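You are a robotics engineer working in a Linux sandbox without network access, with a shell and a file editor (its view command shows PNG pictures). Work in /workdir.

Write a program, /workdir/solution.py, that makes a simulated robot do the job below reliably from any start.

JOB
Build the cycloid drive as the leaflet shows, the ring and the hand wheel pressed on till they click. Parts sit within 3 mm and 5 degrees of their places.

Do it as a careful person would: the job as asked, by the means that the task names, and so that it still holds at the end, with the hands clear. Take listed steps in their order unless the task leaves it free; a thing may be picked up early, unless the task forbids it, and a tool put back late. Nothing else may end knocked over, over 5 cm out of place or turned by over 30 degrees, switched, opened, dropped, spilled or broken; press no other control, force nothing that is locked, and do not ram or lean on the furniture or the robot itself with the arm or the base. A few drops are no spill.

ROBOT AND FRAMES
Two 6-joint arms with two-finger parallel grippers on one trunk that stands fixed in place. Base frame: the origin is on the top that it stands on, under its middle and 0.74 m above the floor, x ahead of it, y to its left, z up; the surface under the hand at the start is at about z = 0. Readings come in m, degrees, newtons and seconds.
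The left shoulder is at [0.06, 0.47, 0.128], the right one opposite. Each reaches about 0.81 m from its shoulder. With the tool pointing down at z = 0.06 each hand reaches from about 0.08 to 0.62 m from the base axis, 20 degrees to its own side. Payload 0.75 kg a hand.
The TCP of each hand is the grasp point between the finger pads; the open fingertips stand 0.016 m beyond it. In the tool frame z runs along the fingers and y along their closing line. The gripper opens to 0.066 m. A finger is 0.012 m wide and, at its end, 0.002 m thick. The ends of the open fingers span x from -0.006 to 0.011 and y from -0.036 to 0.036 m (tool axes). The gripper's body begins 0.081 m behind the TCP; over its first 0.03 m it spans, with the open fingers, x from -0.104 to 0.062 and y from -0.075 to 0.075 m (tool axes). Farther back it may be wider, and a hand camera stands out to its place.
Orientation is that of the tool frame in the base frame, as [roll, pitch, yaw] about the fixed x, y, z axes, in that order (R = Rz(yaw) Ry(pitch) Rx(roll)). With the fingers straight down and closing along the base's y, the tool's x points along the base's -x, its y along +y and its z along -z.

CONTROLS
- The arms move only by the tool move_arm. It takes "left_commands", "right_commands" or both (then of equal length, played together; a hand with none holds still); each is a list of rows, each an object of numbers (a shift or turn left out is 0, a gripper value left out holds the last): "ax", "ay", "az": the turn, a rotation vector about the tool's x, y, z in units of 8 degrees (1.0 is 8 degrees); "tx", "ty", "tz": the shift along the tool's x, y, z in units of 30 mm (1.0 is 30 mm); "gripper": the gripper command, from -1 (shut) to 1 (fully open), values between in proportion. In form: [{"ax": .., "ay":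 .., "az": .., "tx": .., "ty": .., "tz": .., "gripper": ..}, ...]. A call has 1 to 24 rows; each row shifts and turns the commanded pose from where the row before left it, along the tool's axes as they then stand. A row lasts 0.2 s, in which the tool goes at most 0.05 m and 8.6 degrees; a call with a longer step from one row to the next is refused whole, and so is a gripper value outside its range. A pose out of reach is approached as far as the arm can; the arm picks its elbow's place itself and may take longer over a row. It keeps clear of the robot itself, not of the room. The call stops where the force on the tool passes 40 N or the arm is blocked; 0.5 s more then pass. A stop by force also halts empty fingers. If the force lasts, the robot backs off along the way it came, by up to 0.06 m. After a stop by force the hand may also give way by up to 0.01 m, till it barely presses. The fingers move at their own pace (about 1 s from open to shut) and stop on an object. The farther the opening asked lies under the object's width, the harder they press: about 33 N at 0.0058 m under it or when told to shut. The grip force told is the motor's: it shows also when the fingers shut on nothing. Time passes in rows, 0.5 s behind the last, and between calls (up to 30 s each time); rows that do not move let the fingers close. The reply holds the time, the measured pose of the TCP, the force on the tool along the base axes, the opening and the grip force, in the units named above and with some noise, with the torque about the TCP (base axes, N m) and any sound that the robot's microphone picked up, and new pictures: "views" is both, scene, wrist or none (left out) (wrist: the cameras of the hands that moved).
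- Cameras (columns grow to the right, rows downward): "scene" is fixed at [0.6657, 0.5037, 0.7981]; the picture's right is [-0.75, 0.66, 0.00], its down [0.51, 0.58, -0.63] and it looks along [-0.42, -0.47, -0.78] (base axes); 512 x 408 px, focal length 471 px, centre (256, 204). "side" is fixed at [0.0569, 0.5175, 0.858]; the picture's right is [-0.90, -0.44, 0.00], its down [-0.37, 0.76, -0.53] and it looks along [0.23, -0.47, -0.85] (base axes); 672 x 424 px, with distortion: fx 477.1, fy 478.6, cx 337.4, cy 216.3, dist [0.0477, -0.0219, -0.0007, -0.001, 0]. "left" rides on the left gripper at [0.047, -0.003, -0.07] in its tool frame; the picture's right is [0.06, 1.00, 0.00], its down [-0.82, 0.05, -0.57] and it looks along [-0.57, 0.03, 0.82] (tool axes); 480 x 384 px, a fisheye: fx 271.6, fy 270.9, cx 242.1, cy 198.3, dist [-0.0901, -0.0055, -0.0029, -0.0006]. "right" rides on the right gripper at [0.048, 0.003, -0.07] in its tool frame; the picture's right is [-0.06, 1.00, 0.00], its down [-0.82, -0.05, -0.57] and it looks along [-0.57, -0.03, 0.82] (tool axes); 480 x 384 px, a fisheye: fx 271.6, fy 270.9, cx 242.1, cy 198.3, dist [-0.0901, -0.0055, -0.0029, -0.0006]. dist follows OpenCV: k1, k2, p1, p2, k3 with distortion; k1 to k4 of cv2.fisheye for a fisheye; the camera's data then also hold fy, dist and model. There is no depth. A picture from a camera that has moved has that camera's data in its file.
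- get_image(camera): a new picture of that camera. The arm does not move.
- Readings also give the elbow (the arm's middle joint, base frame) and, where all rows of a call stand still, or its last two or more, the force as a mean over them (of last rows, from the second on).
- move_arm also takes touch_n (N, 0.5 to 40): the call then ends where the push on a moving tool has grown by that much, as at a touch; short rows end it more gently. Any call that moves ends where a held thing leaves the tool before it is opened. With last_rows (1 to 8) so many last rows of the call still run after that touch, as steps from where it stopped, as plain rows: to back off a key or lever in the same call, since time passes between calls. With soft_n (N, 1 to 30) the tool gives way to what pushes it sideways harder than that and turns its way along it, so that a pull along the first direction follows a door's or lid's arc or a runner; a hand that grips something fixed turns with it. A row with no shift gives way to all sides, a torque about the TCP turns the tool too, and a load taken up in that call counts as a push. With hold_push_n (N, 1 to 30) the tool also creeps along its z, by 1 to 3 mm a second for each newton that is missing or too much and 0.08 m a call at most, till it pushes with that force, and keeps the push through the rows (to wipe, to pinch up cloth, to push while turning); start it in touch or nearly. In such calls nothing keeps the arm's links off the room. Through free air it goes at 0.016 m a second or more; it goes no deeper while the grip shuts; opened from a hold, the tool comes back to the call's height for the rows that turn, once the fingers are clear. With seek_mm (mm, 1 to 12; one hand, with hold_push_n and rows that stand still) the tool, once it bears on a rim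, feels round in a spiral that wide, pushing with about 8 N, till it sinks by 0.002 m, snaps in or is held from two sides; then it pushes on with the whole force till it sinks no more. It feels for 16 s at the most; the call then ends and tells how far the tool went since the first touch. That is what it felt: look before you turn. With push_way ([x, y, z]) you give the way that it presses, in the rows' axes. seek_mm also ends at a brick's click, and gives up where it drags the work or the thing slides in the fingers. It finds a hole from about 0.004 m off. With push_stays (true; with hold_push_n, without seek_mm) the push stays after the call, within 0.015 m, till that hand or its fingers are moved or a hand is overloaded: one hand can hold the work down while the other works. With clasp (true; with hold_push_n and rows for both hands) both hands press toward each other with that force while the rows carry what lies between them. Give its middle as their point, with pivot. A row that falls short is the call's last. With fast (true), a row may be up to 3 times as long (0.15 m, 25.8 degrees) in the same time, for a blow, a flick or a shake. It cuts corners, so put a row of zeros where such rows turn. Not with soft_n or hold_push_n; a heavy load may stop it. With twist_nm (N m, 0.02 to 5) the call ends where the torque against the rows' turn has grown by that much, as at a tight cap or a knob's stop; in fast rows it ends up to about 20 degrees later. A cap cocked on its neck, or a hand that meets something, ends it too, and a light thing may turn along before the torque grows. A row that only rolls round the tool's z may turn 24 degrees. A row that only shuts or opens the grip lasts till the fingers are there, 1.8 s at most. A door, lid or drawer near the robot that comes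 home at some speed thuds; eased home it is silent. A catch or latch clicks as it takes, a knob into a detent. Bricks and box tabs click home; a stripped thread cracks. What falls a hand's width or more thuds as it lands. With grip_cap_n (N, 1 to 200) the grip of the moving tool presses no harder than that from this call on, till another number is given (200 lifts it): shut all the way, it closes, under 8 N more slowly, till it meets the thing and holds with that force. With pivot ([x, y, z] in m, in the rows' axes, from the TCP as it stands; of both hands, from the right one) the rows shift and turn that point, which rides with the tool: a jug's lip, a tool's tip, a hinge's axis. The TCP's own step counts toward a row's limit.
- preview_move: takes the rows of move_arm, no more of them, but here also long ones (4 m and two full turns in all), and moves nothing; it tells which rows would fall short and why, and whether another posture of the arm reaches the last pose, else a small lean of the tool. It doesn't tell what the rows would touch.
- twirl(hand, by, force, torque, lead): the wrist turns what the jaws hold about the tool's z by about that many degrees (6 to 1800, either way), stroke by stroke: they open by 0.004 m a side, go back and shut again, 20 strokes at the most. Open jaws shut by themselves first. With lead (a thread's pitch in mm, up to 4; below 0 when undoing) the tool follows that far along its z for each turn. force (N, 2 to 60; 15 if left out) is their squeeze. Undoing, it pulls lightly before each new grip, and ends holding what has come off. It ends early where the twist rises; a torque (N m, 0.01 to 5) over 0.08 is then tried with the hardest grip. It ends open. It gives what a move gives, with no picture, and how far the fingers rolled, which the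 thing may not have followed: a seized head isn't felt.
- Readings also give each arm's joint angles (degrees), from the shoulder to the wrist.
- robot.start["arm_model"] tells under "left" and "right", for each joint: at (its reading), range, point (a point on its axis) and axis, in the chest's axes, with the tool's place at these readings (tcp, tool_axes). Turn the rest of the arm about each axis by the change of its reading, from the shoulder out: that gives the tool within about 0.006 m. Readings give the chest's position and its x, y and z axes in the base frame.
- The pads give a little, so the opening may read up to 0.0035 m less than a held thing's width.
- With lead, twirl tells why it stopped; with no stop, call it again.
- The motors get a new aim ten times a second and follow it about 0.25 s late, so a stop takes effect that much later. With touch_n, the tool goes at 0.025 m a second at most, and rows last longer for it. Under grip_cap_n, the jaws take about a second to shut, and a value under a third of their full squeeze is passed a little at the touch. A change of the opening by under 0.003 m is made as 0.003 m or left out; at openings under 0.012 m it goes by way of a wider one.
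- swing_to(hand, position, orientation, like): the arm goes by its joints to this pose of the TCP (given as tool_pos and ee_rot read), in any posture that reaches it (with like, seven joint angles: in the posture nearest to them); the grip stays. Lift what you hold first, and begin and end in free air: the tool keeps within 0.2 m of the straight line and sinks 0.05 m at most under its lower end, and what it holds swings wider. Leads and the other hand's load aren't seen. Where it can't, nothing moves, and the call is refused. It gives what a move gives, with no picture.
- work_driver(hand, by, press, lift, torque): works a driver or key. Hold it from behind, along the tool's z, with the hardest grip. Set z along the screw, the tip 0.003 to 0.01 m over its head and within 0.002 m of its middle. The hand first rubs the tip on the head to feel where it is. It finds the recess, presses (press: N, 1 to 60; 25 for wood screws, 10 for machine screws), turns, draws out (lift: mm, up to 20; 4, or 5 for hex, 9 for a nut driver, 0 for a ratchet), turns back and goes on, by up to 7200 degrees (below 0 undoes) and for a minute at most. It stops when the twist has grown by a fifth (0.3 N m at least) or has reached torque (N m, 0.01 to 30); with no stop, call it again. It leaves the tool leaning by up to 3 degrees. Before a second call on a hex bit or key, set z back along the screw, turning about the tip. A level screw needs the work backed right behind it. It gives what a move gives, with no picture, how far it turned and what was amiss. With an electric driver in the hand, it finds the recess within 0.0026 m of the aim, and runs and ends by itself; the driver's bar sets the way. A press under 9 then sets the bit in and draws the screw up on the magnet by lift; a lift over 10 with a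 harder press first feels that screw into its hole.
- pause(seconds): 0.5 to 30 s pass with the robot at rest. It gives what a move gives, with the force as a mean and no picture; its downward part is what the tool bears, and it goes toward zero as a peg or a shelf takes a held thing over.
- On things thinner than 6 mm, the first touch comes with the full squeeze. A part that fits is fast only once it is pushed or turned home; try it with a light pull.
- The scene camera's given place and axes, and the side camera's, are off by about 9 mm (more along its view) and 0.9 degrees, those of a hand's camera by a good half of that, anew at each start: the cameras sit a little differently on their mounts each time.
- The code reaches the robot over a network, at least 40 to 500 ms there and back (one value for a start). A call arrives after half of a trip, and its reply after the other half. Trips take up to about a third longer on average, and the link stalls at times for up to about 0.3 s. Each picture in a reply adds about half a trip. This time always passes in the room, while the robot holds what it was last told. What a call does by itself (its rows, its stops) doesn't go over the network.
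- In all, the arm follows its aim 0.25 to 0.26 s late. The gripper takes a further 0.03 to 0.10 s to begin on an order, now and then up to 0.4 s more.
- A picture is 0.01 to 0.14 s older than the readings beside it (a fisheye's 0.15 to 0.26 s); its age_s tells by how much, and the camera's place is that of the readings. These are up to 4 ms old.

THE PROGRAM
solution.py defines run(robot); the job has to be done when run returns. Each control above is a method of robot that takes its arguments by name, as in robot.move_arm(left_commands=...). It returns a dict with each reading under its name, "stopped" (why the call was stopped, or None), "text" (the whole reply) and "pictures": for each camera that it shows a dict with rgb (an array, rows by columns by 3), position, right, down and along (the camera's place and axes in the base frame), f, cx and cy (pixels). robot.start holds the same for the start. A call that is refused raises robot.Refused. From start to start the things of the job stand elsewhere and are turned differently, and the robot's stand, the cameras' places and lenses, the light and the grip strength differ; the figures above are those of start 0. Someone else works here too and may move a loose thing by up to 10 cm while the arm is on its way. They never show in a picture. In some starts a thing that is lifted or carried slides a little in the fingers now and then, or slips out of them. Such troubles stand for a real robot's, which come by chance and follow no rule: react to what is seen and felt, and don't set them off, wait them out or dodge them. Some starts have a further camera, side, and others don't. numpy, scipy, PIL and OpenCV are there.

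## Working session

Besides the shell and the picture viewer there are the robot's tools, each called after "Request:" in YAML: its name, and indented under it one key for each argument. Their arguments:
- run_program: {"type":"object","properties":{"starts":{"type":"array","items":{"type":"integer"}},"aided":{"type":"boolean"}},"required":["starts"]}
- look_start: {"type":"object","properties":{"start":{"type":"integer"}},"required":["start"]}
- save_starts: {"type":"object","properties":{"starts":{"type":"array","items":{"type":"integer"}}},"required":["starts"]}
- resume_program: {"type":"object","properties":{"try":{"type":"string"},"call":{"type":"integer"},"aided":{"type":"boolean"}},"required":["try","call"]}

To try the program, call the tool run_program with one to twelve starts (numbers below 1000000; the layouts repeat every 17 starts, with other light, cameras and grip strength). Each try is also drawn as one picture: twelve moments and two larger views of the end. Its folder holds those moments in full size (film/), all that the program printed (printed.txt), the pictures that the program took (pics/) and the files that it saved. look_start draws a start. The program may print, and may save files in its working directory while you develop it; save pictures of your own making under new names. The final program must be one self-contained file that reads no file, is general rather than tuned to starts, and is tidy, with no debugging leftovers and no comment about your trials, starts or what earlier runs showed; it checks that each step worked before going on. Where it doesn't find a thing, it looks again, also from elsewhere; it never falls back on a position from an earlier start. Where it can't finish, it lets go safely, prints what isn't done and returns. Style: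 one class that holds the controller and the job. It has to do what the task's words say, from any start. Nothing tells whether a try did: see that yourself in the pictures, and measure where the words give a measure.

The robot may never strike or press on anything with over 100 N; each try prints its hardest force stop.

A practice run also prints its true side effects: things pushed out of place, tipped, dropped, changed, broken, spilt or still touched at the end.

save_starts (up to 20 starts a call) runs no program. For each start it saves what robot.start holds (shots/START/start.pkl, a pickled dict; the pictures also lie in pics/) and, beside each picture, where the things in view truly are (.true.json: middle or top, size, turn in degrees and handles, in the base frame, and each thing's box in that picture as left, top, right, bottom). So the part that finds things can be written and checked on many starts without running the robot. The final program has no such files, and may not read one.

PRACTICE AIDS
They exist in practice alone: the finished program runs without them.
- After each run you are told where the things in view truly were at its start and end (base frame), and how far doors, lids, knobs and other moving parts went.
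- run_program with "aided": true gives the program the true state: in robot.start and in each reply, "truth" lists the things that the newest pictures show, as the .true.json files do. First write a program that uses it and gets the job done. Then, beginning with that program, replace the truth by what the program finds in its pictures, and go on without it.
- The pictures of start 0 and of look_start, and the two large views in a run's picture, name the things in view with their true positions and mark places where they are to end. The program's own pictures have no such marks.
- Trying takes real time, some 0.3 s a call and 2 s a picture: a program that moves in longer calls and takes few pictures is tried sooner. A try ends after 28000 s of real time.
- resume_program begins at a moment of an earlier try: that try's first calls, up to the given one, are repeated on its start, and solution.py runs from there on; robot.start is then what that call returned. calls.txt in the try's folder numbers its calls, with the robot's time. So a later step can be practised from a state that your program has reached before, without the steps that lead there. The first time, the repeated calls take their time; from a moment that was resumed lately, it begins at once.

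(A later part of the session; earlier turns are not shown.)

```bash
cd /workdir; cat dev/p3_class.py
```

```text
class Trouble(Exception):
    """A step did not work out; the text says how."""


class CycloidBuilder:
    """The controller of both arms and the job."""

    def __init__(self, robot):
        self.robot = robot
        self.arms = []
        for i, hand in enumerate(HANDS):
            start = read_pose(robot.start, hand)
            self.arms.append(Record(
                name=hand, terms=slice(i * ARM_TERMS, (i + 1) * ARM_TERMS), command=start, held=None, parked=False,
                mount=inv(start) @ view_of(robot.start['pictures'][hand]).T, calibrated=False, anchored=False,
                lead=np.zeros((6, 2)), lead_doubt=np.array([np.diag([b / 4, b / 4]) ** 2 for b in DEAD_BAND])))
        self.clicked = False    # whether the part that is being put in has clicked
        self.note(robot.start)
        # The unknowns of the calibration: both arms' terms, then x, y and yaw of each mark.
        self.first_guess = np.zeros(2 * ARM_TERMS)
        self.first_doubt = np.tile(ARM_DOUBT, 2)
        self.terms = self.first_guess.copy()
        self.doubt = np.diag(self.first_doubt ** 2)
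        self.sightings = []
        self.leaflet = None
        self.base = None
        self.loose = []         # parts on the table
        self.rests = []         # the stands from which parts were taken
        self.built = []         # parts on the base, with their poses in its frame
        self.surveys = 0
        self.ready = self.base_lost = self.upset = False

    # ------------------------------------------------------------ calibration

    def tool(self, arm, q=None):
        """The true pose of the tool at these joint readings."""
        q = arm.q if q is None else q
        return chain(arm.name, q + misreading(arm.name, q) @ self.terms[arm.terms][:12])[0]

    def mount(self, arm):
        return arm.mount @ twist(self.terms[arm.terms][12:])

    def aim(self, arm, T):
        """The joint readings at which the tool truly has this pose."""
        q = joints_for(arm.name, T)
        return q - misreading(arm.name, q - self.terms[arm.terms][:6]) @ self.terms[arm.terms][:12]

    def new_mark(self, T, height, level_doubt, yaw_doubt):
        """Adds a thing that stands still near T to the unknowns."""
        mark = Record(terms=slice(len(self.terms), len(self.terms) + 3), height=height)
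        place, doubt = [T[0, 3], T[1, 3], yaw_of(T)], np.array([level_doubt, level_doubt, yaw_doubt])
        self.terms, self.first_guess = np.r_[self.terms, place], np.r_[self.first_guess, place]
        self.first_doubt = np.r_[self.first_doubt, doubt]
        self.doubt = np.pad(self.doubt, (0, 3))
        self.doubt[mark.terms, mark.terms] = np.diag(doubt ** 2)
        return mark

    def expect(self, arm, q, mark):
        """Pose of a mark (None: the tool) in the camera's frame, and how it depends on the unknowns."""
        errors = misreading(arm.name, q)
        q = q + errors @ self.terms[arm.terms][:12]
        tool = chain(arm.name, q)[0]
        camera = tool @ self.mount(arm)
        T = tool if mark is None else flat(*self.terms[mark.terms], mark.height)
        J = np.zeros((6, len(self.terms)))
        own, axes = J[:, arm.terms], camera[:3, :3]
        own[:3, 12:15], own[3:, 15:] = -axes, -axes
        own[:3, 15:] = -np.cross(axes.T, T[:3, 3] - camera[:3, 3]).T
        if mark is not None:
            own[:, :12] = -joint_effects(arm.name, q, T[:3, 3]) @ errors
            J[[0, 1, 5], mark.terms] = np.eye(3)
        return inv(camera) @ T, np.kron(np.eye(2), T[:3, :3].T) @ J

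    def learn(self, view, mark, fit, rounds=1, unturned=False):
        """Adds a fit to the sightings; if unturned, without what it says about the thing's yaw."""
        doubt = spread(0.1, 0.1, 0.08, 0.08) if mark is None else UNMODELLED + unturned * spread(0.5, 2, 1, 1000)
        self.sightings.append((view.arm, view.q, mark, sighting(fit, doubt)))
        if unturned:
            self.sightings[-1][3].T = fit.T @ flat(yaw=self.terms[mark.terms][2] - yaw_of(view.T @ fit.T))
            self.sightings[-1][3].rest *= 0
        self.solve(rounds)
        self.place_view(view)

    def solve(self, rounds):
        """Solves for all unknowns from all sightings, giving little weight to those that disagree."""
        for _ in range(rounds):
            rows, misses = [], []
            for arm, q, mark, seen in self.sightings:
                T, J = self.expect(arm, q, mark)
                miss = seen.root @ untwist(inv(seen.T) @ T) + seen.rest
                weight = 1 / np.sqrt(1 + miss @ miss / 20) if seen.settled else 1
                rows.append(weight * seen.root @ J)
                misses.append(weight * miss)
                seen.settled = True
            J, stiffness = np.vstack(rows), 1 / self.first_doubt ** 2
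            self.doubt = np.linalg.inv(J.T @ J + np.diag(stiffness))
            self.terms -= self.doubt @ (J.T @ np.concatenate(misses) + stiffness * (self.terms - self.first_guess))

    def place_view(self, view):
        view.mount = self.mount(view.arm)
        view.T = self.tool(view.arm, view.q) @ view.mount
        return view

    def calibrate_mount(self, arm):
        """Finds where the camera sits on the hand from the outline of the open fingers."""
        view = self.look(arm)
        edges, guess = finger_edges(view.gap), inv(view.mount)
        shifts = lattice(*[np.arange(-13.5, 14, 1.5) * MM] * 3)
        guess = guess @ pose(shifts[edge_scores(view, edges, guess, shifts, 2.5).argmax()])
        fit = fit_pose(view, lambda T: edges, guess, spread(5, 5, 0.6, 0.6), (10, 6, 4, 3, 2, 2))
        if fit is None or fit.share < 0.6:
            raise Trouble(f'the {arm.name} camera does not show its fingers clearly')
        self.learn(view, None, fit, rounds=3)

    def calibrate(self, arm):
        """Looks at the base from many sides, which shows how the arm's joints are misread."""
        tours = zip(np.linspace(-150, 150, 9), (0, 18, -18) * 3, (0.19, 0.16, 0.22) * 3)
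        good = 0
        for roll, side, distance in sorted(tours, key=lambda tour: tour[0] * -np.sign(arm.q[5] + 1e-9)):
            viewpoint = self.viewpoint(arm, self.base.T[:3, 3], distance, roll * DEG, side * DEG)
            if viewpoint.cost < np.inf:
                self.travel(arm, viewpoint.T, FULL_GAP)
                good += self.see_base(self.look(arm))
        if good < 4:
            raise Trouble(f'the {arm.name} camera hardly sees the base')
        arm.calibrated = True

    # ------------------------------------------------------------ moving

    def note(self, reply):
        for arm in self.arms:
            arm.q = joints_for(arm.name, read_pose(reply, arm.name))
            arm.gap, arm.joints = reply[arm.name + '_finger_gap'], reply[arm.name + '_joint angles']
        heard = ''.join(line for line in reply.get('text', '').split('\n') if line.startswith('heard'))
        self.clicked |= 'snap' in heard or 'click' in heard

    def send(self, arm, rows, **options):
        try:
            reply = self.robot.move_arm(**{arm.name + '_commands': rows}, **options)
        except self.robot.Refused as refusal:
            raise Trouble(f'a move was refused: {refusal}')
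        self.note(reply)
        if reply['stopped']:
            self.lose_track(arm)
        return reply

    def lose_track(self, arm):
        """After the robot has moved its own aim, counts it from where the arm stands."""
        arm.command, arm.anchored = chain(arm.name, arm.q)[0], False

    def anchor(self, arm):
        """Gives the robot its aim outright, in free air: rows only shift it, and their errors add up."""
        T = chain(arm.name, arm.q + friction(arm.name, arm.q)[:, 0])[0]
        turn = Rotation.from_matrix(T[:3, :3]).as_euler('xyz', degrees=True)
        try:
            reply = self.robot.swing_to(hand=arm.name, position=T[:3, 3].tolist(), orientation=turn.tolist(),
                                        like=list(arm.joints))
        except self.robot.Refused:
            return
        self.note(reply)
        arm.command, arm.anchored = T, not reply['stopped']

    def drive(self, arm, goals, speed=0.04, gap=None, free=True):
        """Moves through joint goals. The command leads each joint by its friction, then eases off so
        that nothing creeps. What the joints miss in free air corrects the lead."""
        path, ways = [arm.q], []
        for goal in goals:
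            poses = [chain(arm.name, q)[0] for q in np.linspace(path[-1], goal, 5)]
            steps = np.array([untwist(inv(A) @ B) for A, B in zip(poses, poses[1:])]).reshape(4, 2, 3)
            count = int((4 * np.linalg.norm(steps, axis=2) / [speed, 7.5 * DEG]).max()) + 1
            shares = np.arange(1, count + 1) / count
            shares = np.r_[shares[:-1], 1 - 0.3 / count, 1] if count > 2 else shares
            change = goal - path[-1]
            path += list(path[-1] + shares[:, None] * change)
            ways += [np.sign(change) * (abs(change) > 0.04 * DEG)] * len(shares)
        bias, band = np.array([friction(arm.name, q) + arm.lead for q in path[1:]]).transpose(2, 0, 1)
        commands = path[1:] + bias + ways * band
        commands[:-1] += (np.diff(path, axis=0)[:-1] / 0.2 * LAG).clip(-DEG, DEG)
        commands = list(commands)
        commands += [commands[-1], commands[-1], path[-1] + bias[-1]]
        rows = []
        for q in commands:
            start, end = arm.command, chain(arm.name, q)[0]
            step = untwist(inv(start) @ end)
            count = int(max(np.linalg.norm(step[:3]) / 0.048, np.linalg.norm(step[3:]) / (8.4 * DEG))) + 1
            poses = [start @ twist(step * i / count) for i in range(count + 1)]
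            rows += [row_between(A, B) for A, B in zip(poses, poses[1:])]
            arm.command = end
        if gap is not None:
            rows[0]['gripper'] = min(2 * gap / FULL_GAP - 1, 1.)
        for i in range(0, len(rows), 24):
            reply = self.send(arm, rows[i:i + 24])
            if reply['stopped']:
                raise Trouble(f'the {arm.name} arm was stopped: {reply["stopped"]}')
        if free and arm.anchored:
            self.adapt_lead(arm, ways[-1], path[-1] - arm.q, np.linalg.norm(path[-1] - path[0]))

    def adapt_lead(self, arm, ways, misses, travelled):
        for lead, doubt, way, miss, usual in zip(arm.lead, arm.lead_doubt, ways, misses, DEAD_BAND):
            doubt += np.eye(2) * (usual * (0.02 + 0.15 * min(travelled, 1))) ** 2
            if way:
                gain = doubt @ [1, way] / ([1, way] @ doubt @ [1, way] + (DEG * (0.14 + min(travelled, 0.3))) ** 2)
                lead[:] = (lead + gain * miss).clip(-0.6 * usual, 0.6 * usual)
                doubt -= np.outer(gain, [1, way] @ doubt)

    def nearest(self, arm, T, point, height=0.):
        """Joints that bring a point of the tool to its place at pose T, and what it misses now. The heavy
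        joints can't make small steps well: where it will do they stay, and the wrist makes up for them."""
        goal = self.aim(arm, T)
        effects = joint_effects(arm.name, joints_for(arm.name, T), carry(T, point))
        miss = effects @ (goal - arm.q)
        for staying in ([0, 1, 2], [0, 2], [0]):
            change = np.zeros(6)
            change[staying] = (arm.q - goal)[staying]
            change[3:] = -np.linalg.solve(effects[[0, 1, 5], 3:], (effects @ change)[[0, 1, 5]])
            left = effects @ change
            if abs(left[2]) < max(0.8 * height, 0.5 * MM) and np.linalg.norm(left[3:]) < 0.6 * DEG:
                return goal + change, miss
        return goal, miss

    def settle(self, arm, T, point=TIP, level=0.5 * MM, height=1.2 * MM, tries=12):
        """Brings a point of the tool to its place at pose T. Each try lands a little off, by chance,
        so the longer it takes, the less closely it has to land."""
        for slack in 1 + 0.13 * np.arange(tries):
            goal, miss = self.nearest(arm, T, point, height)
            if max(np.hypot(*miss[:2]) / level, abs(miss[2]) / height, np.linalg.norm(miss[3:]) / DEG) < slack:
                return
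            self.drive(arm, [goal], speed=0.015)

    def grip(self, arm, gap, force=200):
        self.send(arm, [{'gripper': min(2 * gap / FULL_GAP - 1, 1.)}], grip_cap_n=force)

    def summit(self):
        """The height of what is built so far."""
        return max([PIN_TOP * MM] + [top_of(part.kind, part.seat) for part in self.built])

    def assembly(self):
        """The kinds and poses of the base and its parts, from the bottom up."""
        return [(BASE, self.base.T)] + [(part.kind, self.base.T @ part.seat) for part in self.built]

    def on_base(self, place):
        return (abs(carry(inv(self.base.T), [*place, 0])[:2]) < 0.062).all()

    def clearance(self, arm, T, gap, spared=()):
        """The least room round the hand and its load at this pose, less a margin for the bulky part."""
        fine = finger_points(gap)
        if arm.held:
            rim = np.c_[round_of(10, arm.held.kind.radius * MM), np.zeros(10)]
            fine = np.vstack([fine, carry(arm.held.in_hand, rim)])
        waist, lean = joints_for(arm.name, T)[:2]
        elbow = SHOULDER[arm.name] + about_z(waist) @ about_y(lean)[:, 2] * UPPER_ARM[2]
        points = np.vstack([elbow, carry(T, HAND_BULK), carry(T, fine)])
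        margin = np.r_[np.full(1 + len(HAND_BULK), 0.012), np.zeros(len(fine))]
        room = np.minimum(np.where(margin > 0, points[:, 2], 1.), ASIDE - abs(points[:, 1]))
        room = np.minimum(room, (np.linalg.norm(points[:, None] - POST[:, :3], axis=2) - POST[:, 3]).min(1))
        if self.leaflet is not None:
            distances = behind_leaflet(carry(inv(self.leaflet), points))
            room = np.min([room, distances.max(1) - 0.004, -distances[:, 1]], 0)
        posts = [(*SHOULDER[hand][:2], 0.068, 0.18) for hand in HANDS]
        posts += [(*thing.T[:2, 3], thing.kind.radius * MM, top_of(thing.kind, thing.T))
                  for thing in self.loose if not any(thing is other for other in spared)]
        if self.base is not None:
            outside = (abs(carry(inv(self.base.T), points)[:, :2]) - 0.062).max(1)
            off_base = np.minimum(np.maximum(outside, points[:, 2] - PLATE * MM), np.maximum(
                np.linalg.norm(points[:, :2] - self.base.T[:2, 3], axis=1) - 0.055, points[:, 2] - self.summit()))
            working = any(self.base is other for other in spared)
            room = np.minimum(room, np.where(working & (margin == 0), 1., off_base))
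        posts = np.array(posts)
        beside = np.linalg.norm(points[:, None, :2] - posts[:, :2], axis=2) - posts[:, 2]
        return (np.minimum(room, np.maximum(beside, points[:, 2:] - posts[:, 3]).min(1)) - margin).min()

    def strain(self, arm, T, gap, spared=(), least=0.001):
        """What a pose costs: infinite if it is out of reach or hits something, else the less the roomier."""
        stretch = np.linalg.norm(wrist_of(arm.name, T))
        if stretch > REACH:
            return np.inf
        q = self.aim(arm, T)
        slack = np.minimum(q - JOINT_LOW, JOINT_HIGH - q).min()
        room = self.clearance(arm, T, gap, spared) - least if slack > 0 else 0
        if room <= 0:
            return np.inf
        return (3 * ramp(stretch, REACH - 0.035, REACH) ** 2 + 2 * ramp(-slack, -12 * DEG, 0)
                + 6 * ramp(-room, -0.015, 0) ** 2 + ramp(-room, -0.04, 0))

    def aloft(self, arm, q, height, radius):
        """The joints with the tool at least that high and drawn in to that distance from the shoulder."""
        T = self.tool(arm, q)
        T[2, 3] = max(T[2, 3], height)
        wrist = wrist_of(arm.name, T)
        radius = min(radius, np.sqrt(max((REACH - 0.005) ** 2 - wrist[2] ** 2, 0.04)))
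        T[:2, 3] -= wrist[:2] * max(0, 1 - radius / np.hypot(*wrist[:2]))
        return self.aim(arm, T)

    def travel(self, arm, T, gap=None):
        """Takes the hand through free air to a pose, with the other arm out of the way."""
        for other in self.arms:
            if other is not arm:
                self.park(other)
        arm.parked = False
        self.fly(arm, self.aim(arm, T), gap)

    def fly(self, arm, goal, gap=None):
        def room(q):
            return self.clearance(arm, self.tool(arm, q), max(arm.gap, gap or 0))

        enough = min(room(arm.q), room(goal), 0.02 if arm.calibrated else 0.04) - 0.003
        routes = [[goal]] + [[self.aloft(arm, q, height, radius) for q in (arm.q, goal)] + [goal]
                             for radius, height in product((1, 0.4, 0.3), (0.12, 0.2, 0.3))]
        rooms = []
        for route in routes:
            rooms.append(min(room(q) for a, b in zip([arm.q] + route, route) for q in np.linspace(a, b, 14)))
            if rooms[-1] >= enough:
                break
        self.drive(arm, routes[int(np.argmax(rooms))], 0.022 if arm.held else 0.04, gap)
        self.anchor(arm)

    def station(self, arm, bearing, radius, height, lean):
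        """A pose high over the table, at a bearing from straight ahead toward the other arm."""
        yaw = bearing * (1 if arm.name == 'right' else -1)
        return flat(*SHOULDER[arm.name][:2], yaw) @ pose((radius, 0, height), (0, -lean, 0)) @ DOWN

    def park(self, arm):
        if not arm.parked:
            self.fly(arm, self.aim(arm, self.station(arm, 0, 0.24, 0.22, 0)))
            arm.parked = True

    def viewpoint(self, arm, target, distance, roll, side=0.):
        """A safe pose with about this roll of the hand, from which the camera has the target in plain sight."""
        to_target = target - SHOULDER[arm.name]
        sight = self.mount(arm)[:3, 3] + distance * np.array([-0.26, 0, 0.966])
        best = Record(cost=np.inf, arm=arm)
        for lean, turn in product(np.arange(-10, 51, 10) * DEG, (0, -20 * DEG, 20 * DEG)):
            T = (pose(target, (0, 0, np.arctan2(to_target[1], to_target[0]))) @ pose(turn=(side, -lean, 0))
                 @ DOWN @ flat(yaw=roll + turn) @ pose(-sight))
            cost = self.strain(arm, T, FULL_GAP, least=0.01 if arm.calibrated else 0.025) + 2 * abs(lean) + 2 * abs(turn)
            if cost < best.cost:
                best.cost, best.T = cost, T
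        return best

    # ------------------------------------------------------------ seeing

    def look(self, arm):
        reply = self.send(arm, [{'tx': 0.}], views='wrist')
        view = view_of(reply['pictures'][arm.name])
        view.hand, view.arm, view.q, view.gap = arm.name, arm, arm.q, arm.gap
        return self.place_view(view)

    def look_round(self, target, distance):
        """Gives views of a place from three sides, one by one, with whichever arm is better placed."""
        for roll, side in ((0, 0), (110, 15), (-110, -15)):
            options = [self.viewpoint(arm, target, distance, roll * DEG, side * DEG) for arm in self.arms]
            best = min(options, key=lambda option: option.cost + 2 * option.arm.parked)
            if best.cost < np.inf:
                self.travel(best.arm, best.T, FULL_GAP)
                yield self.look(best.arm)

    def outline(self, view, thing):
        """The outline of a thing in a view, less what the base, its parts and the part in the hand hide."""
        shape, others = thing.kind.shape, []
        if thing is self.base:
            shape = shape + SHAFT_END * any(part.kind is CAM for part in self.built)
            others = [(part.kind.shape, part.seat, True) for part in self.built]
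        elif thing.place != 'table':
            shape, base = whole(thing.kind) if thing.place == 'fallen' else shape, inv(view.T) @ self.base.T
            others = [(part.kind.shape, base @ part.seat, False) for part in self.built if part is not thing]
            others.append((BASE.shape, base, False))
        if view.arm.held and view.arm.held is not thing:
            others.append((view.arm.held.kind.shape, inv(view.mount) @ view.arm.held.in_hand, False))
        return outline_in(view, shape, others)

    def measure(self, view, thing):
        """Refines the pose of a thing that stands where its mark has it. Tells whether it was there."""
        if thing.place == 'fallen':
            return self.follow([view], thing, spread(1.5, 1.5, 3, 3), 6) > 0.45
        guess, J = self.expect(view.arm, view.q, thing.mark)
        doubt = J @ self.doubt @ J.T + UNMODELLED
        unsure = np.sqrt(np.trace(doubt[:3, :3]) + doubt[5, 5] * (thing.kind.radius * MM) ** 2)
        span = np.clip(2 * unsure * view.f[0] / np.linalg.norm(guess[:3, 3]), 4, 16)
        fit = fit_pose(view, self.outline(view, thing), guess, doubt, np.geomspace(span, 2, 5))
        return self.accept(view, thing, fit, thing.mark)

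    def accept(self, view, thing, fit, mark):
        if fit is None or fit.share < 0.55:
            return False
        self.learn(view, mark, fit, rounds=1 if view.arm.calibrated else 4)
        thing.mark, thing.T = mark, turned_like(view.T @ fit.T, thing.T, thing.kind.period)
        return True

    def follow(self, views, thing, doubt, span):
        """Refines the pose of a fallen part, view by view. Gives the mean share of its edges found."""
        shares = []
        for view in views:
            fit = fit_pose(view, self.outline(view, thing), inv(view.T) @ thing.T, doubt, np.geomspace(span, 2, 4))
            shares.append(fit.share if fit else 0.4)
            if shares[-1] > 0.4:
                thing.T = view.T @ fit.T
                doubt = np.linalg.inv(np.linalg.inv(doubt) + fit.root.T @ fit.root) + spread(0.7, 0.7, 1, 1)
        return np.mean(shares)

    def recognise(self, view, thing, x, y):
        """The best fit of a thing near a place, however it is turned."""
        kind, outline = thing.kind, self.outline(view, thing)
        period = TURN / 4 if kind is BASE else kind.period
        count = int(period * kind.radius / 4.5) + 1
        guess = inv(view.T) @ flat(x, y, yaw_of(thing.T), thing.foot)
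        found = search(view, outline, guess, 12 * MM, (np.arange(count) - count // 2) * period / count)
        found = found[:8 if kind.name == 'cam' else 1]
        if kind is BASE:
            found = [T @ flat(yaw=i * period) for T in found for i in range(4)]
        doubt = spread(4, 1.5, 0.4, 20 if period else 0.1) if view.arm.calibrated else spread(8, 12, 4, 8)
        span = max(4, (3 if view.arm.calibrated else 7) * MM * view.f[0] / np.linalg.norm(guess[:3, 3]))
        fits = [fit_pose(view, outline, T, doubt, np.geomspace(span, 2, 6)) for T in found]
        return max(filter(None, fits), key=lambda fit: fit.share, default=None)

    def candidates(self, view, kind, area, known=()):
        """The loose parts of a kind that a view shows within an area, or where known ones were, best first."""
        places = [row for row in spots([view], kind, area, self.leaflet)[:8] if row[0] > 0.5]
        found = []
        for score, x, y, foot in [(*row, kind.lies * MM) for row in places] + [(1, *t.T[:2, 3], t.foot) for t in known]:
            if self.on_base((x, y)):
                continue
            thing = Record(kind=kind, place='table', T=flat(x, y), foot=foot)
            fit = self.recognise(view, thing, x, y)
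            if fit and fit.share > 0.55:
                thing.T = view.T @ fit.T
                thing.foot = kind.lies * MM * (thing.T[2, 3] > kind.lies * MM / 2)
                found.append(Record(thing=thing, view=view, fit=fit, score=score * fit.share))
        found.sort(key=lambda seen: -seen.fit.share)
        return [seen for i, seen in enumerate(found) if all(apart(seen.thing.T, other.thing.T) > 0.014 for other in found[:i])]

    def restock(self, view, kind, near):
        """Updates the loose parts of a kind round a place from a view. Gives those that it shows."""
        shown = []
        close = [thing for thing in self.loose if thing.kind is kind and apart(thing.T, near) < 0.014]
        for seen in self.candidates(view, kind, near[:2, 3] + [[-0.13], [0.13]], close):
            known = [thing for thing in self.loose if thing.kind is kind and apart(thing.T, seen.thing.T) < 0.014]
            thing = known[0] if known else seen.thing
            if seen.fit.share > (0.6 if known else 0.7):
                thing.foot = seen.thing.foot
                self.accept(view, thing, seen.fit, self.new_mark(seen.thing.T, thing.foot, 0.05, 0.3))
                self.loose += [] if known else [thing]
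                shown.append(thing)
        return shown

    def see_base(self, view, anew=False):
        """Updates the base's pose from a view. Anew: it may have shifted since it was last seen."""
        base = self.base
        if anew:
            base.mark = self.new_mark(base.T, 0., 3 * MM, 2 * DEG)
        if self.measure(view, base):
            return True
        for _, x, y in spots([view], BASE, base.T[:2, 3] + [[-0.13], [0.13]], self.leaflet)[:2]:
            fit = self.recognise(view, base, x, y)
            if fit and fit.share > 0.65:
                return self.accept(view, base, fit, self.new_mark(view.T @ fit.T, 0., 0.05, 0.3))
        return False

    def survey(self, arm):
        """Pictures of the arm's half of the table from high up; each time with the hand turned another way."""
        roll = flat(yaw=(0, 50, -50)[self.surveys // 2 % 3] * DEG)
        self.surveys += 1
        views = []
        for bearing, radius, lean in STATIONS:
            T = self.station(arm, bearing * DEG, radius, 0.25, lean * DEG)
            self.travel(arm, T @ roll if self.strain(arm, T @ roll, FULL_GAP, least=0.02) < np.inf else T, FULL_GAP)
            views.append(self.look(arm))
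        return views

    def find_base(self, views):
        if self.base is None:
            self.base = Record(kind=BASE, place='table', T=flat(1, 0), foot=0.)
        found = [(*row, view) for view in views for row in spots([view], BASE, TABLE, self.leaflet)[:1]]
        found.sort(key=lambda row: -row[0])
        fits = [(self.recognise(view, self.base, x, y), view) for _, x, y, view in found[:4]]
        fits = sorted((entry for entry in fits if entry[0]), key=lambda entry: -entry[0].good.sum() * entry[0].share)
        if not any(self.accept(view, self.base, fit, self.new_mark(view.T @ fit.T, 0., 0.1, 0.3)) for fit, view in fits):
            raise Trouble('the base is not in sight')
        self.base_lost = False

    def take_stock(self, views):
        """Lists the loose parts that the views show. Those seen by both arms tie the arms' frames together."""
        self.loose = []
        for kind in PARTS:
            groups = []
            for seen in (seen for view in views for seen in self.candidates(self.place_view(view), kind, TABLE)):
                group = next((group for group in groups if apart(group[0].thing.T, seen.thing.T) < 0.02), None)
                groups.append([seen]) if group is None else group.append(seen)
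            groups.sort(key=lambda group: -sum(seen.score ** 3 for seen in group))
            for group in groups[:len(self.seats(kind))]:
                group.sort(key=lambda seen: seen.score)
                thing = group[-1].thing
                mark = self.new_mark(thing.T, thing.foot, 0.05, 0.3)
                for seen in group:
                    if seen.score > 0.7:
                        self.learn(seen.view, mark, seen.fit, rounds=0, unturned=True)
                thing.mark = mark
                self.loose.append(thing)
        self.solve(2)
        for thing in self.loose + [self.base]:
            thing.T = flat(*self.terms[thing.mark.terms], thing.foot)

    def get_ready(self):
        for arm in self.arms:
            self.anchor(arm)
            self.calibrate_mount(arm)
        views = [view for arm in self.arms for view in self.survey(arm)]
        self.leaflet = find_leaflet(views)
        self.find_base(views)
        for arm in self.arms[::-1]:
            self.calibrate(arm)
        self.leaflet = find_leaflet([self.place_view(view) for view in views])
        self.take_stock(views)
        self.ready = True
```

```bash
cd /workdir; sed -n 1,300p dev/p4_job.py
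```

```text
    # ------------------------------------------------------------ planning

    def seats(self, kind):
        """The free places for this kind of part, in the base's frame."""
        x, z = np.array(kind.seat) * MM
        places = [flat(px * MM, py * MM, 0, z) for px, py in PINS] if kind is ROLLER else [flat(x, 0, 0, z)]
        return [seat for seat in places
                if all(part.kind is not kind or apart(part.seat, seat) > 0.01 for part in self.built)]

    def effort(self, arm, kind, T, spared):
        """What it costs to take or leave a part with the tool at T, coming from above."""
        gap = (kind.width + kind.play) * MM
        cost = self.strain(arm, T, gap, spared)
        return cost if cost == np.inf else cost + self.strain(arm, raised(T, 0.048), gap, spared)

    def transfer(self, things, targets, spared=(), leans=LEANS):
        """The cheapest way for one arm to take one of the things, all of a kind, to one of the poses."""
        kind, best = things[0].kind, Record(cost=np.inf)
        yaws = np.array(kind.holds)[:, 3]
        turns = yaws[:, None] - yaws
        misfit = np.where(abs(wrap(turns, kind.period)) < 1e-3, 0, np.inf) if kind.period else 0 * turns
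        for lean, arm in product(leans, self.arms):
            extra = (lean / (10 * DEG)) ** 2 + 0.5 * arm.parked + 4 * (kind is CAM and lean > OVERHEAD)
            if extra >= best.cost:
                continue
            grasps = [grasp(hold, lean) for hold in kind.holds]
            takes = np.array([[self.effort(arm, kind, thing.T @ G, [thing]) for G in grasps] for thing in things])
            if takes.min() == np.inf:
                continue
            puts = np.array([[self.effort(arm, kind, T @ G, [*things, *spared]) for G in grasps] for T in targets])
            total = extra + takes.min(0)[:, None] + puts.min(0) + misfit
            take, put = np.unravel_index(total.argmin(), total.shape)
            if total[take, put] < best.cost:
                best = Record(cost=total[take, put], arm=arm, thing=things[takes[:, take].argmin()],
                              grasp=grasps[take], gap=(kind.width + kind.play) * MM, target=targets[puts[:, put].argmin()])
        return best

    def free_spots(self, kind, spared=()):
        """Bare places on the table between the arms, the roomiest and best reached first."""
        xy = lattice(np.arange(0.1, 0.45, 0.02), np.arange(-0.24, 0.241, 0.02))
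        points = np.c_[xy, np.zeros(len(xy))]
        rooms = [np.linalg.norm(xy - thing.T[:2, 3], axis=1) - thing.kind.radius * MM
                 for thing in self.loose + self.rests if not any(thing is other for other in spared)]
        rooms += [np.linalg.norm((abs(carry(inv(self.base.T), points)[:, :2]) - 0.062).clip(0), axis=1),
                  behind_leaflet(carry(inv(self.leaflet), points)).max(1) - 0.05, np.hypot(*xy.T) - 0.1]
        room = np.min(rooms, 0) - kind.radius * MM
        far = np.max([np.linalg.norm(xy - SHOULDER[hand][:2], axis=1) for hand in HANDS], 0)
        order = np.argsort(far.clip(0.53) - room.clip(0, 0.03) + 0.1 * abs(xy[:, 0] - 0.24))
        return [xy[i] for i in order if room[i] > 0.008]

    def ferry(self, things, targets):
        """A first leg to a place on the table from where the part can be taken on to one of the poses."""
        kind, best = things[0].kind, Record(cost=np.inf)
        for count, spot in enumerate(self.free_spots(kind, things)[:30]):
            for yaw in np.arange(3) / 3 * kind.period if kind.period else [0]:
                stop = Record(kind=kind, T=flat(*spot, yaw))
                second = self.transfer([stop], targets, [self.base, *things])
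                if second.cost < best.cost:
                    first = self.transfer(things, [stop.T], leans=np.r_[LEANS, STEEP_LEANS])
                    first.cost += second.cost
                    best = min(best, first, key=lambda plan: plan.cost)
            if best.cost < 3 + count:
                break
        return best

    def best_target(self, arm, targets, spared=()):
        """Of the poses, and those that look the same, the one to which the held part is best brought."""
        kind = arm.held.kind
        turns = np.arange(0, TURN - 1e-6, kind.period or TURN / 36)
        options = [T @ flat(yaw=turn) for T in targets for turn in turns]
        tools = [T @ inv(arm.held.in_hand) for T in options]
        costs = [self.effort(arm, kind, T, spared) + 0.2 * abs(joints_for(arm.name, T)[5] - arm.q[5]) for T in tools]
        return options[np.argmin(costs)] if min(costs) < np.inf else None

    # ------------------------------------------------------------ taking a part

    def pick(self, plan):
        """Takes a part as planned. Tells whether it did; if the part has moved, a new plan is needed."""
        arm, thing, kind = plan.arm, plan.thing, plan.thing.kind
        planned = thing.T
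        above = top_of(kind, planned) - carry(planned @ plan.grasp, TIP)[2]
        self.travel(arm, raised(planned @ plan.grasp, max(above + 0.03, 0.045)), FULL_GAP)
        if thing.place == 'table' and not self.still_there(arm, thing, plan.grasp):
            return False
        self.grip(arm, plan.gap)
        if not self.thread(arm, lambda: raised(thing.T @ plan.grasp, above), TIP, kind.leeway * MM,
                           lambda: self.measure(self.look(arm), thing), PECKS[:8]):
            self.rise(arm, 0.04)
            return False
        self.settle(arm, thing.T @ plan.grasp, level=1.1 * MM, height=0.8 * MM, tries=4)
        self.measure(self.look(arm), thing)
        self.grip(arm, 0)
        thing.in_hand = inv(self.tool(arm)) @ thing.T
        thing.in_hand[1, 3] -= carry(thing.in_hand @ plan.grasp, TIP)[1]
        arm.held = thing
        self.forget(thing)
        if thing.foot:
            self.rests.append(Record(kind=kind, T=thing.T))
        self.check_grip(arm)
        self.check_hold(self.look(arm))
        self.rise(arm, 0.045)
        return True

    def still_there(self, arm, thing, hold):
        """Whether a loose part is still fit to be taken by this hold. If it is gone, looks round for it."""
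        kind, before = thing.kind, thing.T
        if any(thing is other for other in self.restock(self.look(arm), kind, before)):
            return (abs(wrap(yaw_of(thing.T) - yaw_of(before))) < 25 * DEG
                    and self.effort(arm, kind, thing.T @ hold, [thing]) < np.inf)
        self.forget(thing)
        known = len(self.loose)
        for view in self.look_round(before[:3, 3], 0.26):
            self.restock(view, kind, before)
            if len(self.loose) > known:
                break
        return False

    def forget(self, thing):
        self.loose = [other for other in self.loose if other is not thing]

    def rise(self, arm, height):
        T = self.tool(arm)
        self.drive(arm, [self.aim(arm, raised(T, share * height)) for share in (0.3, 1)], speed=0.012, free=False)

    def gripped(self, arm):
        return abs(arm.gap - (arm.held.kind.width - 1) * MM) < 3.5 * MM

    def check_grip(self, arm):
        if not self.gripped(arm):
            raise Trouble(f'the {arm.held.kind.name} is not held as it should be')

    def check_hold(self, view):
        """Measures how the part sits between the fingers, where it may have slid. Tells whether it is seen."""
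        thing, to_camera = view.arm.held, inv(view.mount)
        outline = outline_in(view, whole(thing.kind))
        doubt = spread(0.8, 0.8, 1.5, 2 if thing.kind.period else 0.1)
        fits = [fit_pose(view, outline, to_camera @ thing.in_hand, doubt, (7, 5, 3, 2, 2))]
        if not fits[0] or fits[0].share < 0.75:
            slid = []
            for swing in np.arange(-24, 25, 4) * DEG:
                T = to_camera @ pose(TIP, (0, swing, 0)) @ pose(-TIP) @ thing.in_hand
                shifts = lattice(np.arange(-6, 7) * MM, [0], np.arange(-4, 9) * MM) @ (view.mount @ T)[:3, :3]
                edges = outline(T)
                if len(edges) >= 14:
                    scores = edge_scores(view, edges, T, shifts, 1.5)
                    slid.append((scores.max(), T @ pose(shifts[scores.argmax()])))
            for _, T in sorted(slid, key=lambda entry: -entry[0])[:3]:
                fits.append(fit_pose(view, outline, T, doubt, (5, 3, 2, 2)))
        fit = max(filter(None, fits), key=lambda fit: fit.share + 0.12 * (fit is fits[0]), default=None)
        return self.accept_hold(view, fit)

    def accept_hold(self, view, fit):
        if fit is None or fit.share < 0.55:
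            return False
        view.arm.held.in_hand = view.mount @ fit.T
        return True

    # ------------------------------------------------------------ putting a part down

    def holding(self, arm, T):
        """The tool's pose that has the held part at T."""
        return T @ inv(arm.held.in_hand)

    def lower(self, arm, T, point, push, speed=0.003):
        """Lowers a point of the tool in steps to its place at pose T, or till it bears on something.
        Tells how high over that place it stays."""
        def height():
            return (carry(self.tool(arm), point) - carry(T, point))[2]

        aim = height()
        while True:
            aim = max(aim - 0.009, -push)
            self.drive(arm, [self.nearest(arm, raised(T, aim), point)[0]], speed, free=False)
            if aim == -push or height() > aim + 0.009:
                return height()

    def thread(self, arm, mouth, point, leeway, watch, pecks):
        """Brings a point of the tool down past a tight place, at which mouth() gives the tool's pose.
        Before each try, watch() measures things anew. Tells whether it went in."""
        for count, (x, y) in enumerate(pecks):
            self.settle(arm, pose((x, y, 0.004)) @ mouth(), point, 2.5 * leeway, 2 * MM)
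            if not watch():
                return False
            self.settle(arm, pose((x, y, 0.003)) @ mouth(), point, leeway, 1.5 * MM)
            if any(self.lower(arm, pose((x, y, 0)) @ mouth(), point, push, 0.0011) < -0.002 for push in (0.005, 0.008)):
                return True
            self.rise(arm, 0.005)
            if count % 4 == 3:
                self.anchor(arm)
        return False

    def let_go(self, arm):
        thing = arm.held
        thing.T = self.tool(arm) @ thing.in_hand
        self.drive(arm, [arm.q], free=False)
        arm.held = None
        for _ in range(3):
            self.grip(arm, (thing.kind.width + thing.kind.play) * MM)
            self.rise(arm, 0.05)
            self.grip(arm, FULL_GAP)
            if arm.gap > FULL_GAP - 4 * MM:
                break
            self.rise(arm, -0.046)      # the part hangs on the spread fingers
        return thing

    def set_down(self, arm, wish=None):
        """Stands the held part on a bare place of the table, if it can at the pose wished for. A part that
        was taken lying is turned as upright as the table lets the hand, and tips onto its foot from there."""
        thing, kind = arm.held, arm.held.kind
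        self.check_grip(arm)
        self.check_hold(self.look(arm))
        swing = pose(TIP, (0, np.sign(thing.in_hand[0, 2]) * 2 * DEG, 0)) @ pose(-TIP)
        while carry(inv(thing.in_hand), HAND_BULK)[:, 2].min() < 0.016 and thing.in_hand[2, 2] > -0.95:
            thing.in_hand = swing @ thing.in_hand
        T = self.place_for(arm, wish)
        if T is None:       # it can't be stood up, so it is put down as it lies
            thing.in_hand = inv(grasp(kind.holds[0], 0))
            T = self.place_for(arm, None)
        if T is None:
            raise Trouble(f'there is no place to put the {kind.name} down')
        self.travel(arm, self.holding(arm, raised(T, 0.04)))
        self.check_grip(arm)
        self.settle(arm, self.holding(arm, raised(T, 0.01)), level=2 * MM, height=2 * MM)
        self.lower(arm, self.holding(arm, T), thing.in_hand[:3, 3], 0.004)
        self.list_as_loose(self.let_go(arm), 0.)

    def place_for(self, arm, wish):
        yaw = yaw_of(self.tool(arm) @ arm.held.in_hand)
        places = ([] if wish is None else [wish]) + [flat(*spot, yaw) for spot in self.free_spots(arm.held.kind)[:80]]
        return next((T for T in (self.best_target(arm, [place]) for place in places) if T is not None), None)

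    def list_as_loose(self, thing, foot):
        thing.place, thing.foot, thing.T = 'table', foot, flat(*thing.T[:2, 3], yaw_of(thing.T), foot)
        self.loose.append(thing)

    # ------------------------------------------------------------ putting a part in

    def check_base(self, view, anew=True):
        if not self.see_base(view, anew):
            self.base_lost = True
            raise Trouble('the base is not where it was')

    def watch(self, arm, anew=False):
        """Measures the held part and the base in one picture."""
        view = self.look(arm)
        self.check_grip(arm)
        self.check_hold(view)
        self.check_base(view, anew)
        return True

    def insert(self, arm):
        """Takes the held part to a free seat and leaves it there."""
        kind = arm.held.kind
        for _ in range(4):
            base = self.base.T
            target = self.best_target(arm, [base @ seat for seat in self.seats(kind)], [self.base])
            if target is None:
                raise Trouble(f'the {kind.name} can\'t reach its seat as it is held')
            seat, tool = inv(base) @ target, self.holding(arm, target)
            self.travel(arm, raised(tool, self.summit() + 0.012 - seat[2, 3]))
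            self.watch(arm, anew=True)
            change = inv(tool) @ self.holding(arm, self.base.T @ seat)
            if np.linalg.norm(change[:3, 3]) < 0.008 and np.linalg.norm(untwist(change)[3:]) < 6 * DEG:
                break
        pecks = PECKS[:2] if kind is WHEEL else PECKS       # a wheel that misses swings round in the fingers
        for height, shift, leeway in kind.gates:
            gate = pose((shift * MM, 0, height * MM - seat[2, 3])) @ seat
            if not self.thread(arm, lambda: self.holding(arm, self.base.T @ gate), arm.held.in_hand[:3, 3],
                               leeway * MM, lambda: self.watch(arm), pecks):
                raise Trouble(f'the {kind.name} does not go on')
        if kind not in (FLANGE, WHEEL):     # these slide down by themselves: the hand would turn the cam with them
            self.lower(arm, self.holding(arm, self.base.T @ seat), arm.held.in_hand[:3, 3], 0.003)
        self.enter(self.let_go(arm), seat)

    def enter(self, part, seat):
        """Counts a part as built; it has yet to be checked."""
        part.place, part.seat, part.checked = 'base', seat, False
        self.built.append(part)

    def inspect(self, view, part):
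        """A part's pose relative to its seat, or None if the view doesn't show it there."""
        seat = inv(view.T) @ self.base.T @ part.seat
        doubt = spread(0.8, 1, 0.7, 6 if part.kind.period else 0.1)
        fit = fit_pose(view, self.outline(view, part), seat, doubt, (6, 4, 3, 2, 2))
        seen = fit and fit.share > (0.45 if part.kind is WHEEL else 0.58)
        return inv(seat) @ fit.T if seen and in_place(part.kind, inv(seat) @ fit.T) else None

    def height_over_seat(self, part):
        """How high a part lies over its seat, or None if it isn't seen there from any side."""
        arm = next((arm for arm in self.arms if not arm.parked), self.arms[0])
        for views in ([self.look(arm)], self.look_round(self.base.T[:3, 3], 0.19)):
            for view in views:
                T = self.inspect(view, part) if self.see_base(view, anew=True) else None
                if T is not None:
                    return T[2, 3]
        return None

    def press(self, arm):
        """Pushes straight down, harder and harder, till something clicks."""
```

```bash
cd /workdir; sed -n 301,600p dev/p4_job.py
```

```text
        for force in (6, 11, 16, 21, 26, 31):
            levers = joint_effects(arm.name, arm.q, carry(chain(arm.name, arm.q)[0], TIP))[2]
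            self.drive(arm, [arm.q - force * levers / STIFFNESS], speed=0.004, free=False)
            self.send(arm, [{'tx': 0.}])
            if self.clicked:
                break
        self.drive(arm, [arm.q], free=False)

    def reach_over_base(self, kind, holds, gap):
        """Brings the open fingers of the better placed arm to one of the holds, given in the base's frame."""
        def cost(option):
            arm, lean, hold = option
            return (lean / (5 * DEG)) ** 2 + arm.parked + self.effort(arm, kind, self.base.T @ grasp(hold, lean), [self.base])

        best = min(product(self.arms, LEANS, holds), key=cost)
        if cost(best) == np.inf:
            raise Trouble(f'the {kind.name} on the base is out of reach')
        arm, G = best[0], grasp(best[2], best[1])
        self.travel(arm, raised(self.base.T @ G, 0.04), gap)
        self.check_base(self.look(arm))
        self.settle(arm, raised(self.base.T @ G, 0.014), level=MM, height=2.5 * MM)
        self.settle(arm, self.base.T @ G, level=0.8 * MM, height=0.9 * MM)
        return arm

    def press_ring(self):
        """The ring has to be pressed evenly, so the fingers spread in its bore and bear on both sides of it."""
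        arm = self.reach_over_base(RING, holds((0, 0, 29.5), 6, 30 * DEG), 0.057)
        self.grip(arm, FULL_GAP)
        self.press(arm)
        self.grip(arm, 0.056)
        self.rise(arm, 0.05)
        self.grip(arm, FULL_GAP)

    def press_wheel(self):
        arm = self.reach_over_base(WHEEL, holds((0, 0, 64), 12), 0.014)
        self.lower(arm, raised(self.tool(arm), -0.005), TIP, 0.002)
        self.press(arm)
        self.rise(arm, 0.05)
        self.grip(arm, FULL_GAP)

    def cam_turn(self, cam):
        """By how much the cam is turned from its place, as seen from four sides."""
        turns = []
        for yaw in np.arange(4) * TURN / 4:
            options = [(arm, self.base.T @ grasp((10 * np.cos(yaw), 10 * np.sin(yaw), 56, yaw), lean), lean)
                       for arm in self.arms for lean in LEANS[LEANS < OVERHEAD]]
            costs = [self.strain(arm, T, FULL_GAP, [self.base]) + 9 * arm.parked + 5 * abs(lean) for arm, T, lean in options]
            if min(costs) < np.inf:
                arm, T, _ = options[np.argmin(costs)]
                self.travel(arm, T, FULL_GAP)
                view = self.look(arm)
                self.check_base(view, anew=not turns)
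                guess = inv(view.T) @ self.base.T @ cam.seat
                fit = fit_pose(view, outline_in(view, SUNK_CAM), guess, spread(1.5, 0.2, 0.05, 20), (7, 5, 3, 2, 2))
                if fit and fit.share > 0.55:
                    turns.append(yaw_of(inv(guess) @ fit.T))
        return np.mean(turns) if turns else 0.

    def true_cam(self):
        """The bearing and the disc turn the light cam as they go on, so it is turned back by its shaft."""
        cam = next(part for part in self.built if part.kind is CAM)
        for _ in range(3):
            turn = self.cam_turn(cam)
            if abs(turn) < 1.5 * DEG:
                return
            arm = self.reach_over_base(CAM, holds((0, 0, 40), 12), 0.024)
            self.grip(arm, 0)
            axis = self.tool(arm) @ pose(TIP)
            axis = flat(*axis[:2, 3])
            self.drive(arm, [self.nearest(arm, axis @ flat(yaw=-turn) @ inv(axis) @ self.tool(arm), TIP, 2 * MM)[0]], free=False)
            self.grip(arm, 0.024)
            self.rise(arm, 0.025)

    def finish(self, part):
        """Checks that the part sits at its seat, and does what else it needs there."""
        kind = part.kind
        height = self.height_over_seat(part)
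        if kind in (RING, WHEEL) and not self.clicked and (height is not None or kind is WHEEL):
            (self.press_ring if kind is RING else self.press_wheel)()
            height = self.height_over_seat(part)
            if not self.clicked and height is not None and (kind is WHEEL or height > 1.3 * MM):
                raise Trouble(f'the {kind.name} has not clicked')
        if height is None and not (kind is WHEEL and self.clicked):
            self.built.pop()
            raise Trouble(f'the {kind.name} is not at its seat')
        if kind is DISC:
            self.true_cam()
        part.checked = True

    # ------------------------------------------------------------ parts that fell

    def find_missing(self, kind):
        """Gets back a part that fell or was overlooked."""
        for place in self.likely_places(kind):
            thing = self.examine(kind, place)
            if thing and self.recover(thing):
                return
        raise Trouble(f'a {kind.name} is still missing')

    def likely_places(self, kind):
        """Where to look for a missing part: on the base, then wherever a survey shows its colour."""
        yield self.base.T[:2, 3]
        views = [view for arm in self.arms for view in self.survey(arm)]
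        rows = [row for view in views for row in spots([view], kind, TABLE, self.leaflet)]
        rows = [row for row in rows if np.linalg.norm(row[1:] - self.base.T[:2, 3]) > 0.06]
        yield from (row[1:] for row in distinct(rows, self.whereabouts(kind), 0.02)[:6])

    def recover(self, thing):
        """Lists a found part as built or as loose; if it lies badly, stands it on the table first."""
        kind = thing.kind
        seat = next((seat for seat in self.seats(kind) if in_place(kind, inv(self.base.T @ seat) @ thing.T)), None)
        foot = kind.lies * MM * (thing.T[2, 3] > kind.lies * MM / 2)
        if seat is not None:
            self.enter(thing, seat)
        elif tilt_of(thing.T) < 4 * DEG and abs(thing.T[2, 3] - foot) < 3 * MM and not self.on_base(thing.T[:2, 3]):
            self.list_as_loose(thing, foot)
        else:
            plan = self.rescue(thing)
            if plan.cost == np.inf or not self.pick(plan):
                return False
            self.set_down(plan.arm)
        return True

    def whereabouts(self, kind):
        """Where the known parts of a kind are."""
        return ([thing.T[:2, 3] for thing in self.loose if thing.kind is kind]
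                + [(self.base.T @ part.seat)[:2, 3] for part in self.built if part.kind is kind])

    def examine(self, kind, place):
        """Looks closely for a part near a place, however it lies. Gives it, or None."""
        views = list(self.look_round(np.r_[place, 0.01], 0.19))
        if np.linalg.norm(place - self.base.T[:2, 3]) < 0.12:
            for view in views:
                self.see_base(view, anew=view is views[0])
        return self.identify(views, kind, place)

    def identify(self, views, kind, place):
        """The part near a place, other than the known ones, whose edges and colour suit all the views."""
        rows = [np.r_[row, max(lift + (kind.bands[0] - min(kind.height / 2, 6)) * MM, 5 * MM)]
                for lift in np.arange(-9, 46, 9) * MM
                for row in spots(views, kind, place + [[-0.075], [0.075]], self.leaflet, lift)]
        rows = [row for row in rows if np.linalg.norm(row[1:3] - place) < 0.075
                and not all(against_leaflet(view, row[1:], self.leaflet) for view in views)]
        best, most = None, 0.65
        for _, *middle in distinct(rows, self.whereabouts(kind), 0.011)[:4]:
            for T in self.likely_poses(views, kind, middle):
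                thing = Record(kind=kind, place='fallen', T=T, foot=0.)
                self.follow(views, thing, spread(3, 3, 10, 10), 7)
                share = self.follow(views, thing, spread(1.5, 1.5, 4, 4), 3)
                if (share > most and distinct([np.r_[0, thing.T[:2, 3]]], self.whereabouts(kind), 0.008)
                        and np.mean([self.colour_share(view, thing) for view in views]) > 0.3):
                    best, most = thing, share
        return best

    def colour_share(self, view, thing):
        """How much of a fallen part a view has in its colour, where no known thing accounts for that."""
        kind, eye = thing.kind, view.T[:3, 3]
        points = carry(thing.T, bulk(kind))
        colours, seen = colours_at(view, points[None])
        seen = seen[0] & (points[:, 2] > -2 * MM)
        alike = against_leaflet(view, points, self.leaflet)
        for other, T in self.assembly():
            own_points, own_eye = carry(inv(T), points), carry(inv(T), eye)
            seen &= ~hidden(other.shape, own_points, own_eye)
            alike[hidden(other.shape, own_points, 2 * own_points - own_eye)] = other.colour is kind.colour
        return (kind.colour(*colours)[0] * (seen & ~alike)).mean()

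    def likely_poses(self, views, kind, middle):
        """The poses of a fallen part, with its middle near a point, that suit the views best."""
        shifts = lattice(*[np.linspace(-1, 1, 7) * max(kind.radius / 4, 7) * MM] * 2, np.linspace(-8, 8, 5) * MM)
        outlines = [self.outline(view, Record(kind=kind, place='fallen')) for view in views]
        found = []
        for posture in postures(kind):
            T, scores = pose(middle) @ posture, np.zeros(len(shifts))
            for view, outline in zip(views, outlines):
                edges = outline(inv(view.T) @ T)
                if len(edges) >= 14:
                    edges = edges[::len(edges) // 80 + 1]
                    scores += edge_scores(view, edges, inv(view.T) @ T, shifts @ T[:3, :3], 1 + kind.radius / 25)
            found.append((scores.max(), pose(shifts[scores.argmax()]) @ T))
        return [T for _, T in sorted(found, key=lambda entry: -entry[0])[:10]]

    def rescue(self, thing):
        """The best way to take a fallen part: with the fingers level, clear of what lies round it, and
        leaning so that they can stand it up."""
        kind, best = thing.kind, Record(cost=np.inf)
        close = [other for other in self.loose if apart(other.T, thing.T) < (other.kind.radius + kind.radius) * MM + 0.03]
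        round_it = self.assembly() + [(other.kind, other.T) for other in close]
        for hold, lean, play in product(kind.holds, np.arange(-90, 91, 5) * DEG, (kind.play, 6)):
            G = grasp(hold, lean) @ pose((0, 0, 3 * MM * abs(np.sin(lean))))
            T, gap = thing.T @ G, (kind.width + play) * MM
            cost = (lean / (20 * DEG)) ** 2 + (T[2, 1] / 0.1) ** 2 + 2 * (play < kind.play)
            if cost >= best.cost or T[2, 2] > -0.5:
                continue
            fingers = carry(T, finger_bulk(gap))
            cost += 0.5 * (sum(inside(other.shape, carry(inv(where), fingers)).sum() for other, where in round_it)
                           + (fingers[:, 2] < 0).sum())
            for arm in self.arms:
                total = cost + self.effort(arm, kind, T, [self.base, *close]) if cost < best.cost else np.inf
                if total < best.cost:
                    best = Record(cost=total, arm=arm, thing=thing, grasp=G, gap=gap)
        return best

    # ------------------------------------------------------------ the job

    def add_part(self, kind):
        """Takes a loose part to its seat, or to a place from where the other arm can."""
        things = [thing for thing in self.loose if thing.kind is kind]
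        targets = [self.base.T @ seat for seat in self.seats(kind)]
        plan = direct = self.transfer(things, targets, [self.base])
        if direct.cost > 8:
            plan = min(direct, self.ferry(things, targets), key=lambda way: way.cost + 4 * (way is not direct))
        if plan.cost == np.inf:
            raise Trouble(f'the {kind.name} is out of reach')
        if not self.pick(plan):
            return
        if plan is direct:
            self.insert(plan.arm)
        else:
            self.set_down(plan.arm, plan.target)

    def free_hands(self):
        """Draws the hands back after a step went wrong, and puts down what they hold."""
        for arm in self.arms:
            if arm.parked:
                continue
            if arm.held and not self.gripped(arm):
                self.grip(arm, arm.gap + arm.held.kind.play * MM)
                arm.held = None
            self.rise(arm, 0.05)
            self.anchor(arm)
            if arm.held:
                self.set_down(arm)
            self.grip(arm, FULL_GAP)
        self.upset = False

    def step(self, kind):
        """Does the next thing that the parts of this kind need."""
        if self.upset:
            self.free_hands()
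        elif not self.ready:
            self.get_ready()
        elif self.base_lost:
            self.find_base([view for arm in self.arms for view in self.survey(arm)])
        elif self.built and not self.built[-1].checked:
            self.finish(self.built[-1])
        elif sum(thing.kind is kind for thing in self.loose) < len(self.seats(kind)):
            self.find_missing(kind)
        else:
            self.add_part(kind)

    def done(self, kind):
        return not self.seats(kind) and all(part.checked for part in self.built if part.kind is kind)

    def build(self):
        """Puts in all the parts in their order, as far as that can be done."""
        for kind in PARTS:
            patience, self.clicked = 40 + 4 * len(self.seats(kind)), False
            while not self.done(kind):
                if patience < 0:
                    return
                try:
                    self.step(kind)
                    patience -= 1
                except Trouble as trouble:
                    print(f'Trying again, as {trouble}.')
                    self.upset = True
                    patience -= 4

    def run(self):
        self.build()
        for _ in range(3):
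            try:
                if self.upset:
                    self.free_hands()
                for arm in self.arms:
                    self.park(arm)
                break
            except Trouble as trouble:
                print(f'The hands are not clear, as {trouble}.')
                self.upset = True
        undone = [kind.name for kind in PARTS if not self.done(kind)]
        print(f'Not done: {", ".join(undone)}.' if undone else 'The drive is built.')


def run(robot):
    CycloidBuilder(robot).run()
```

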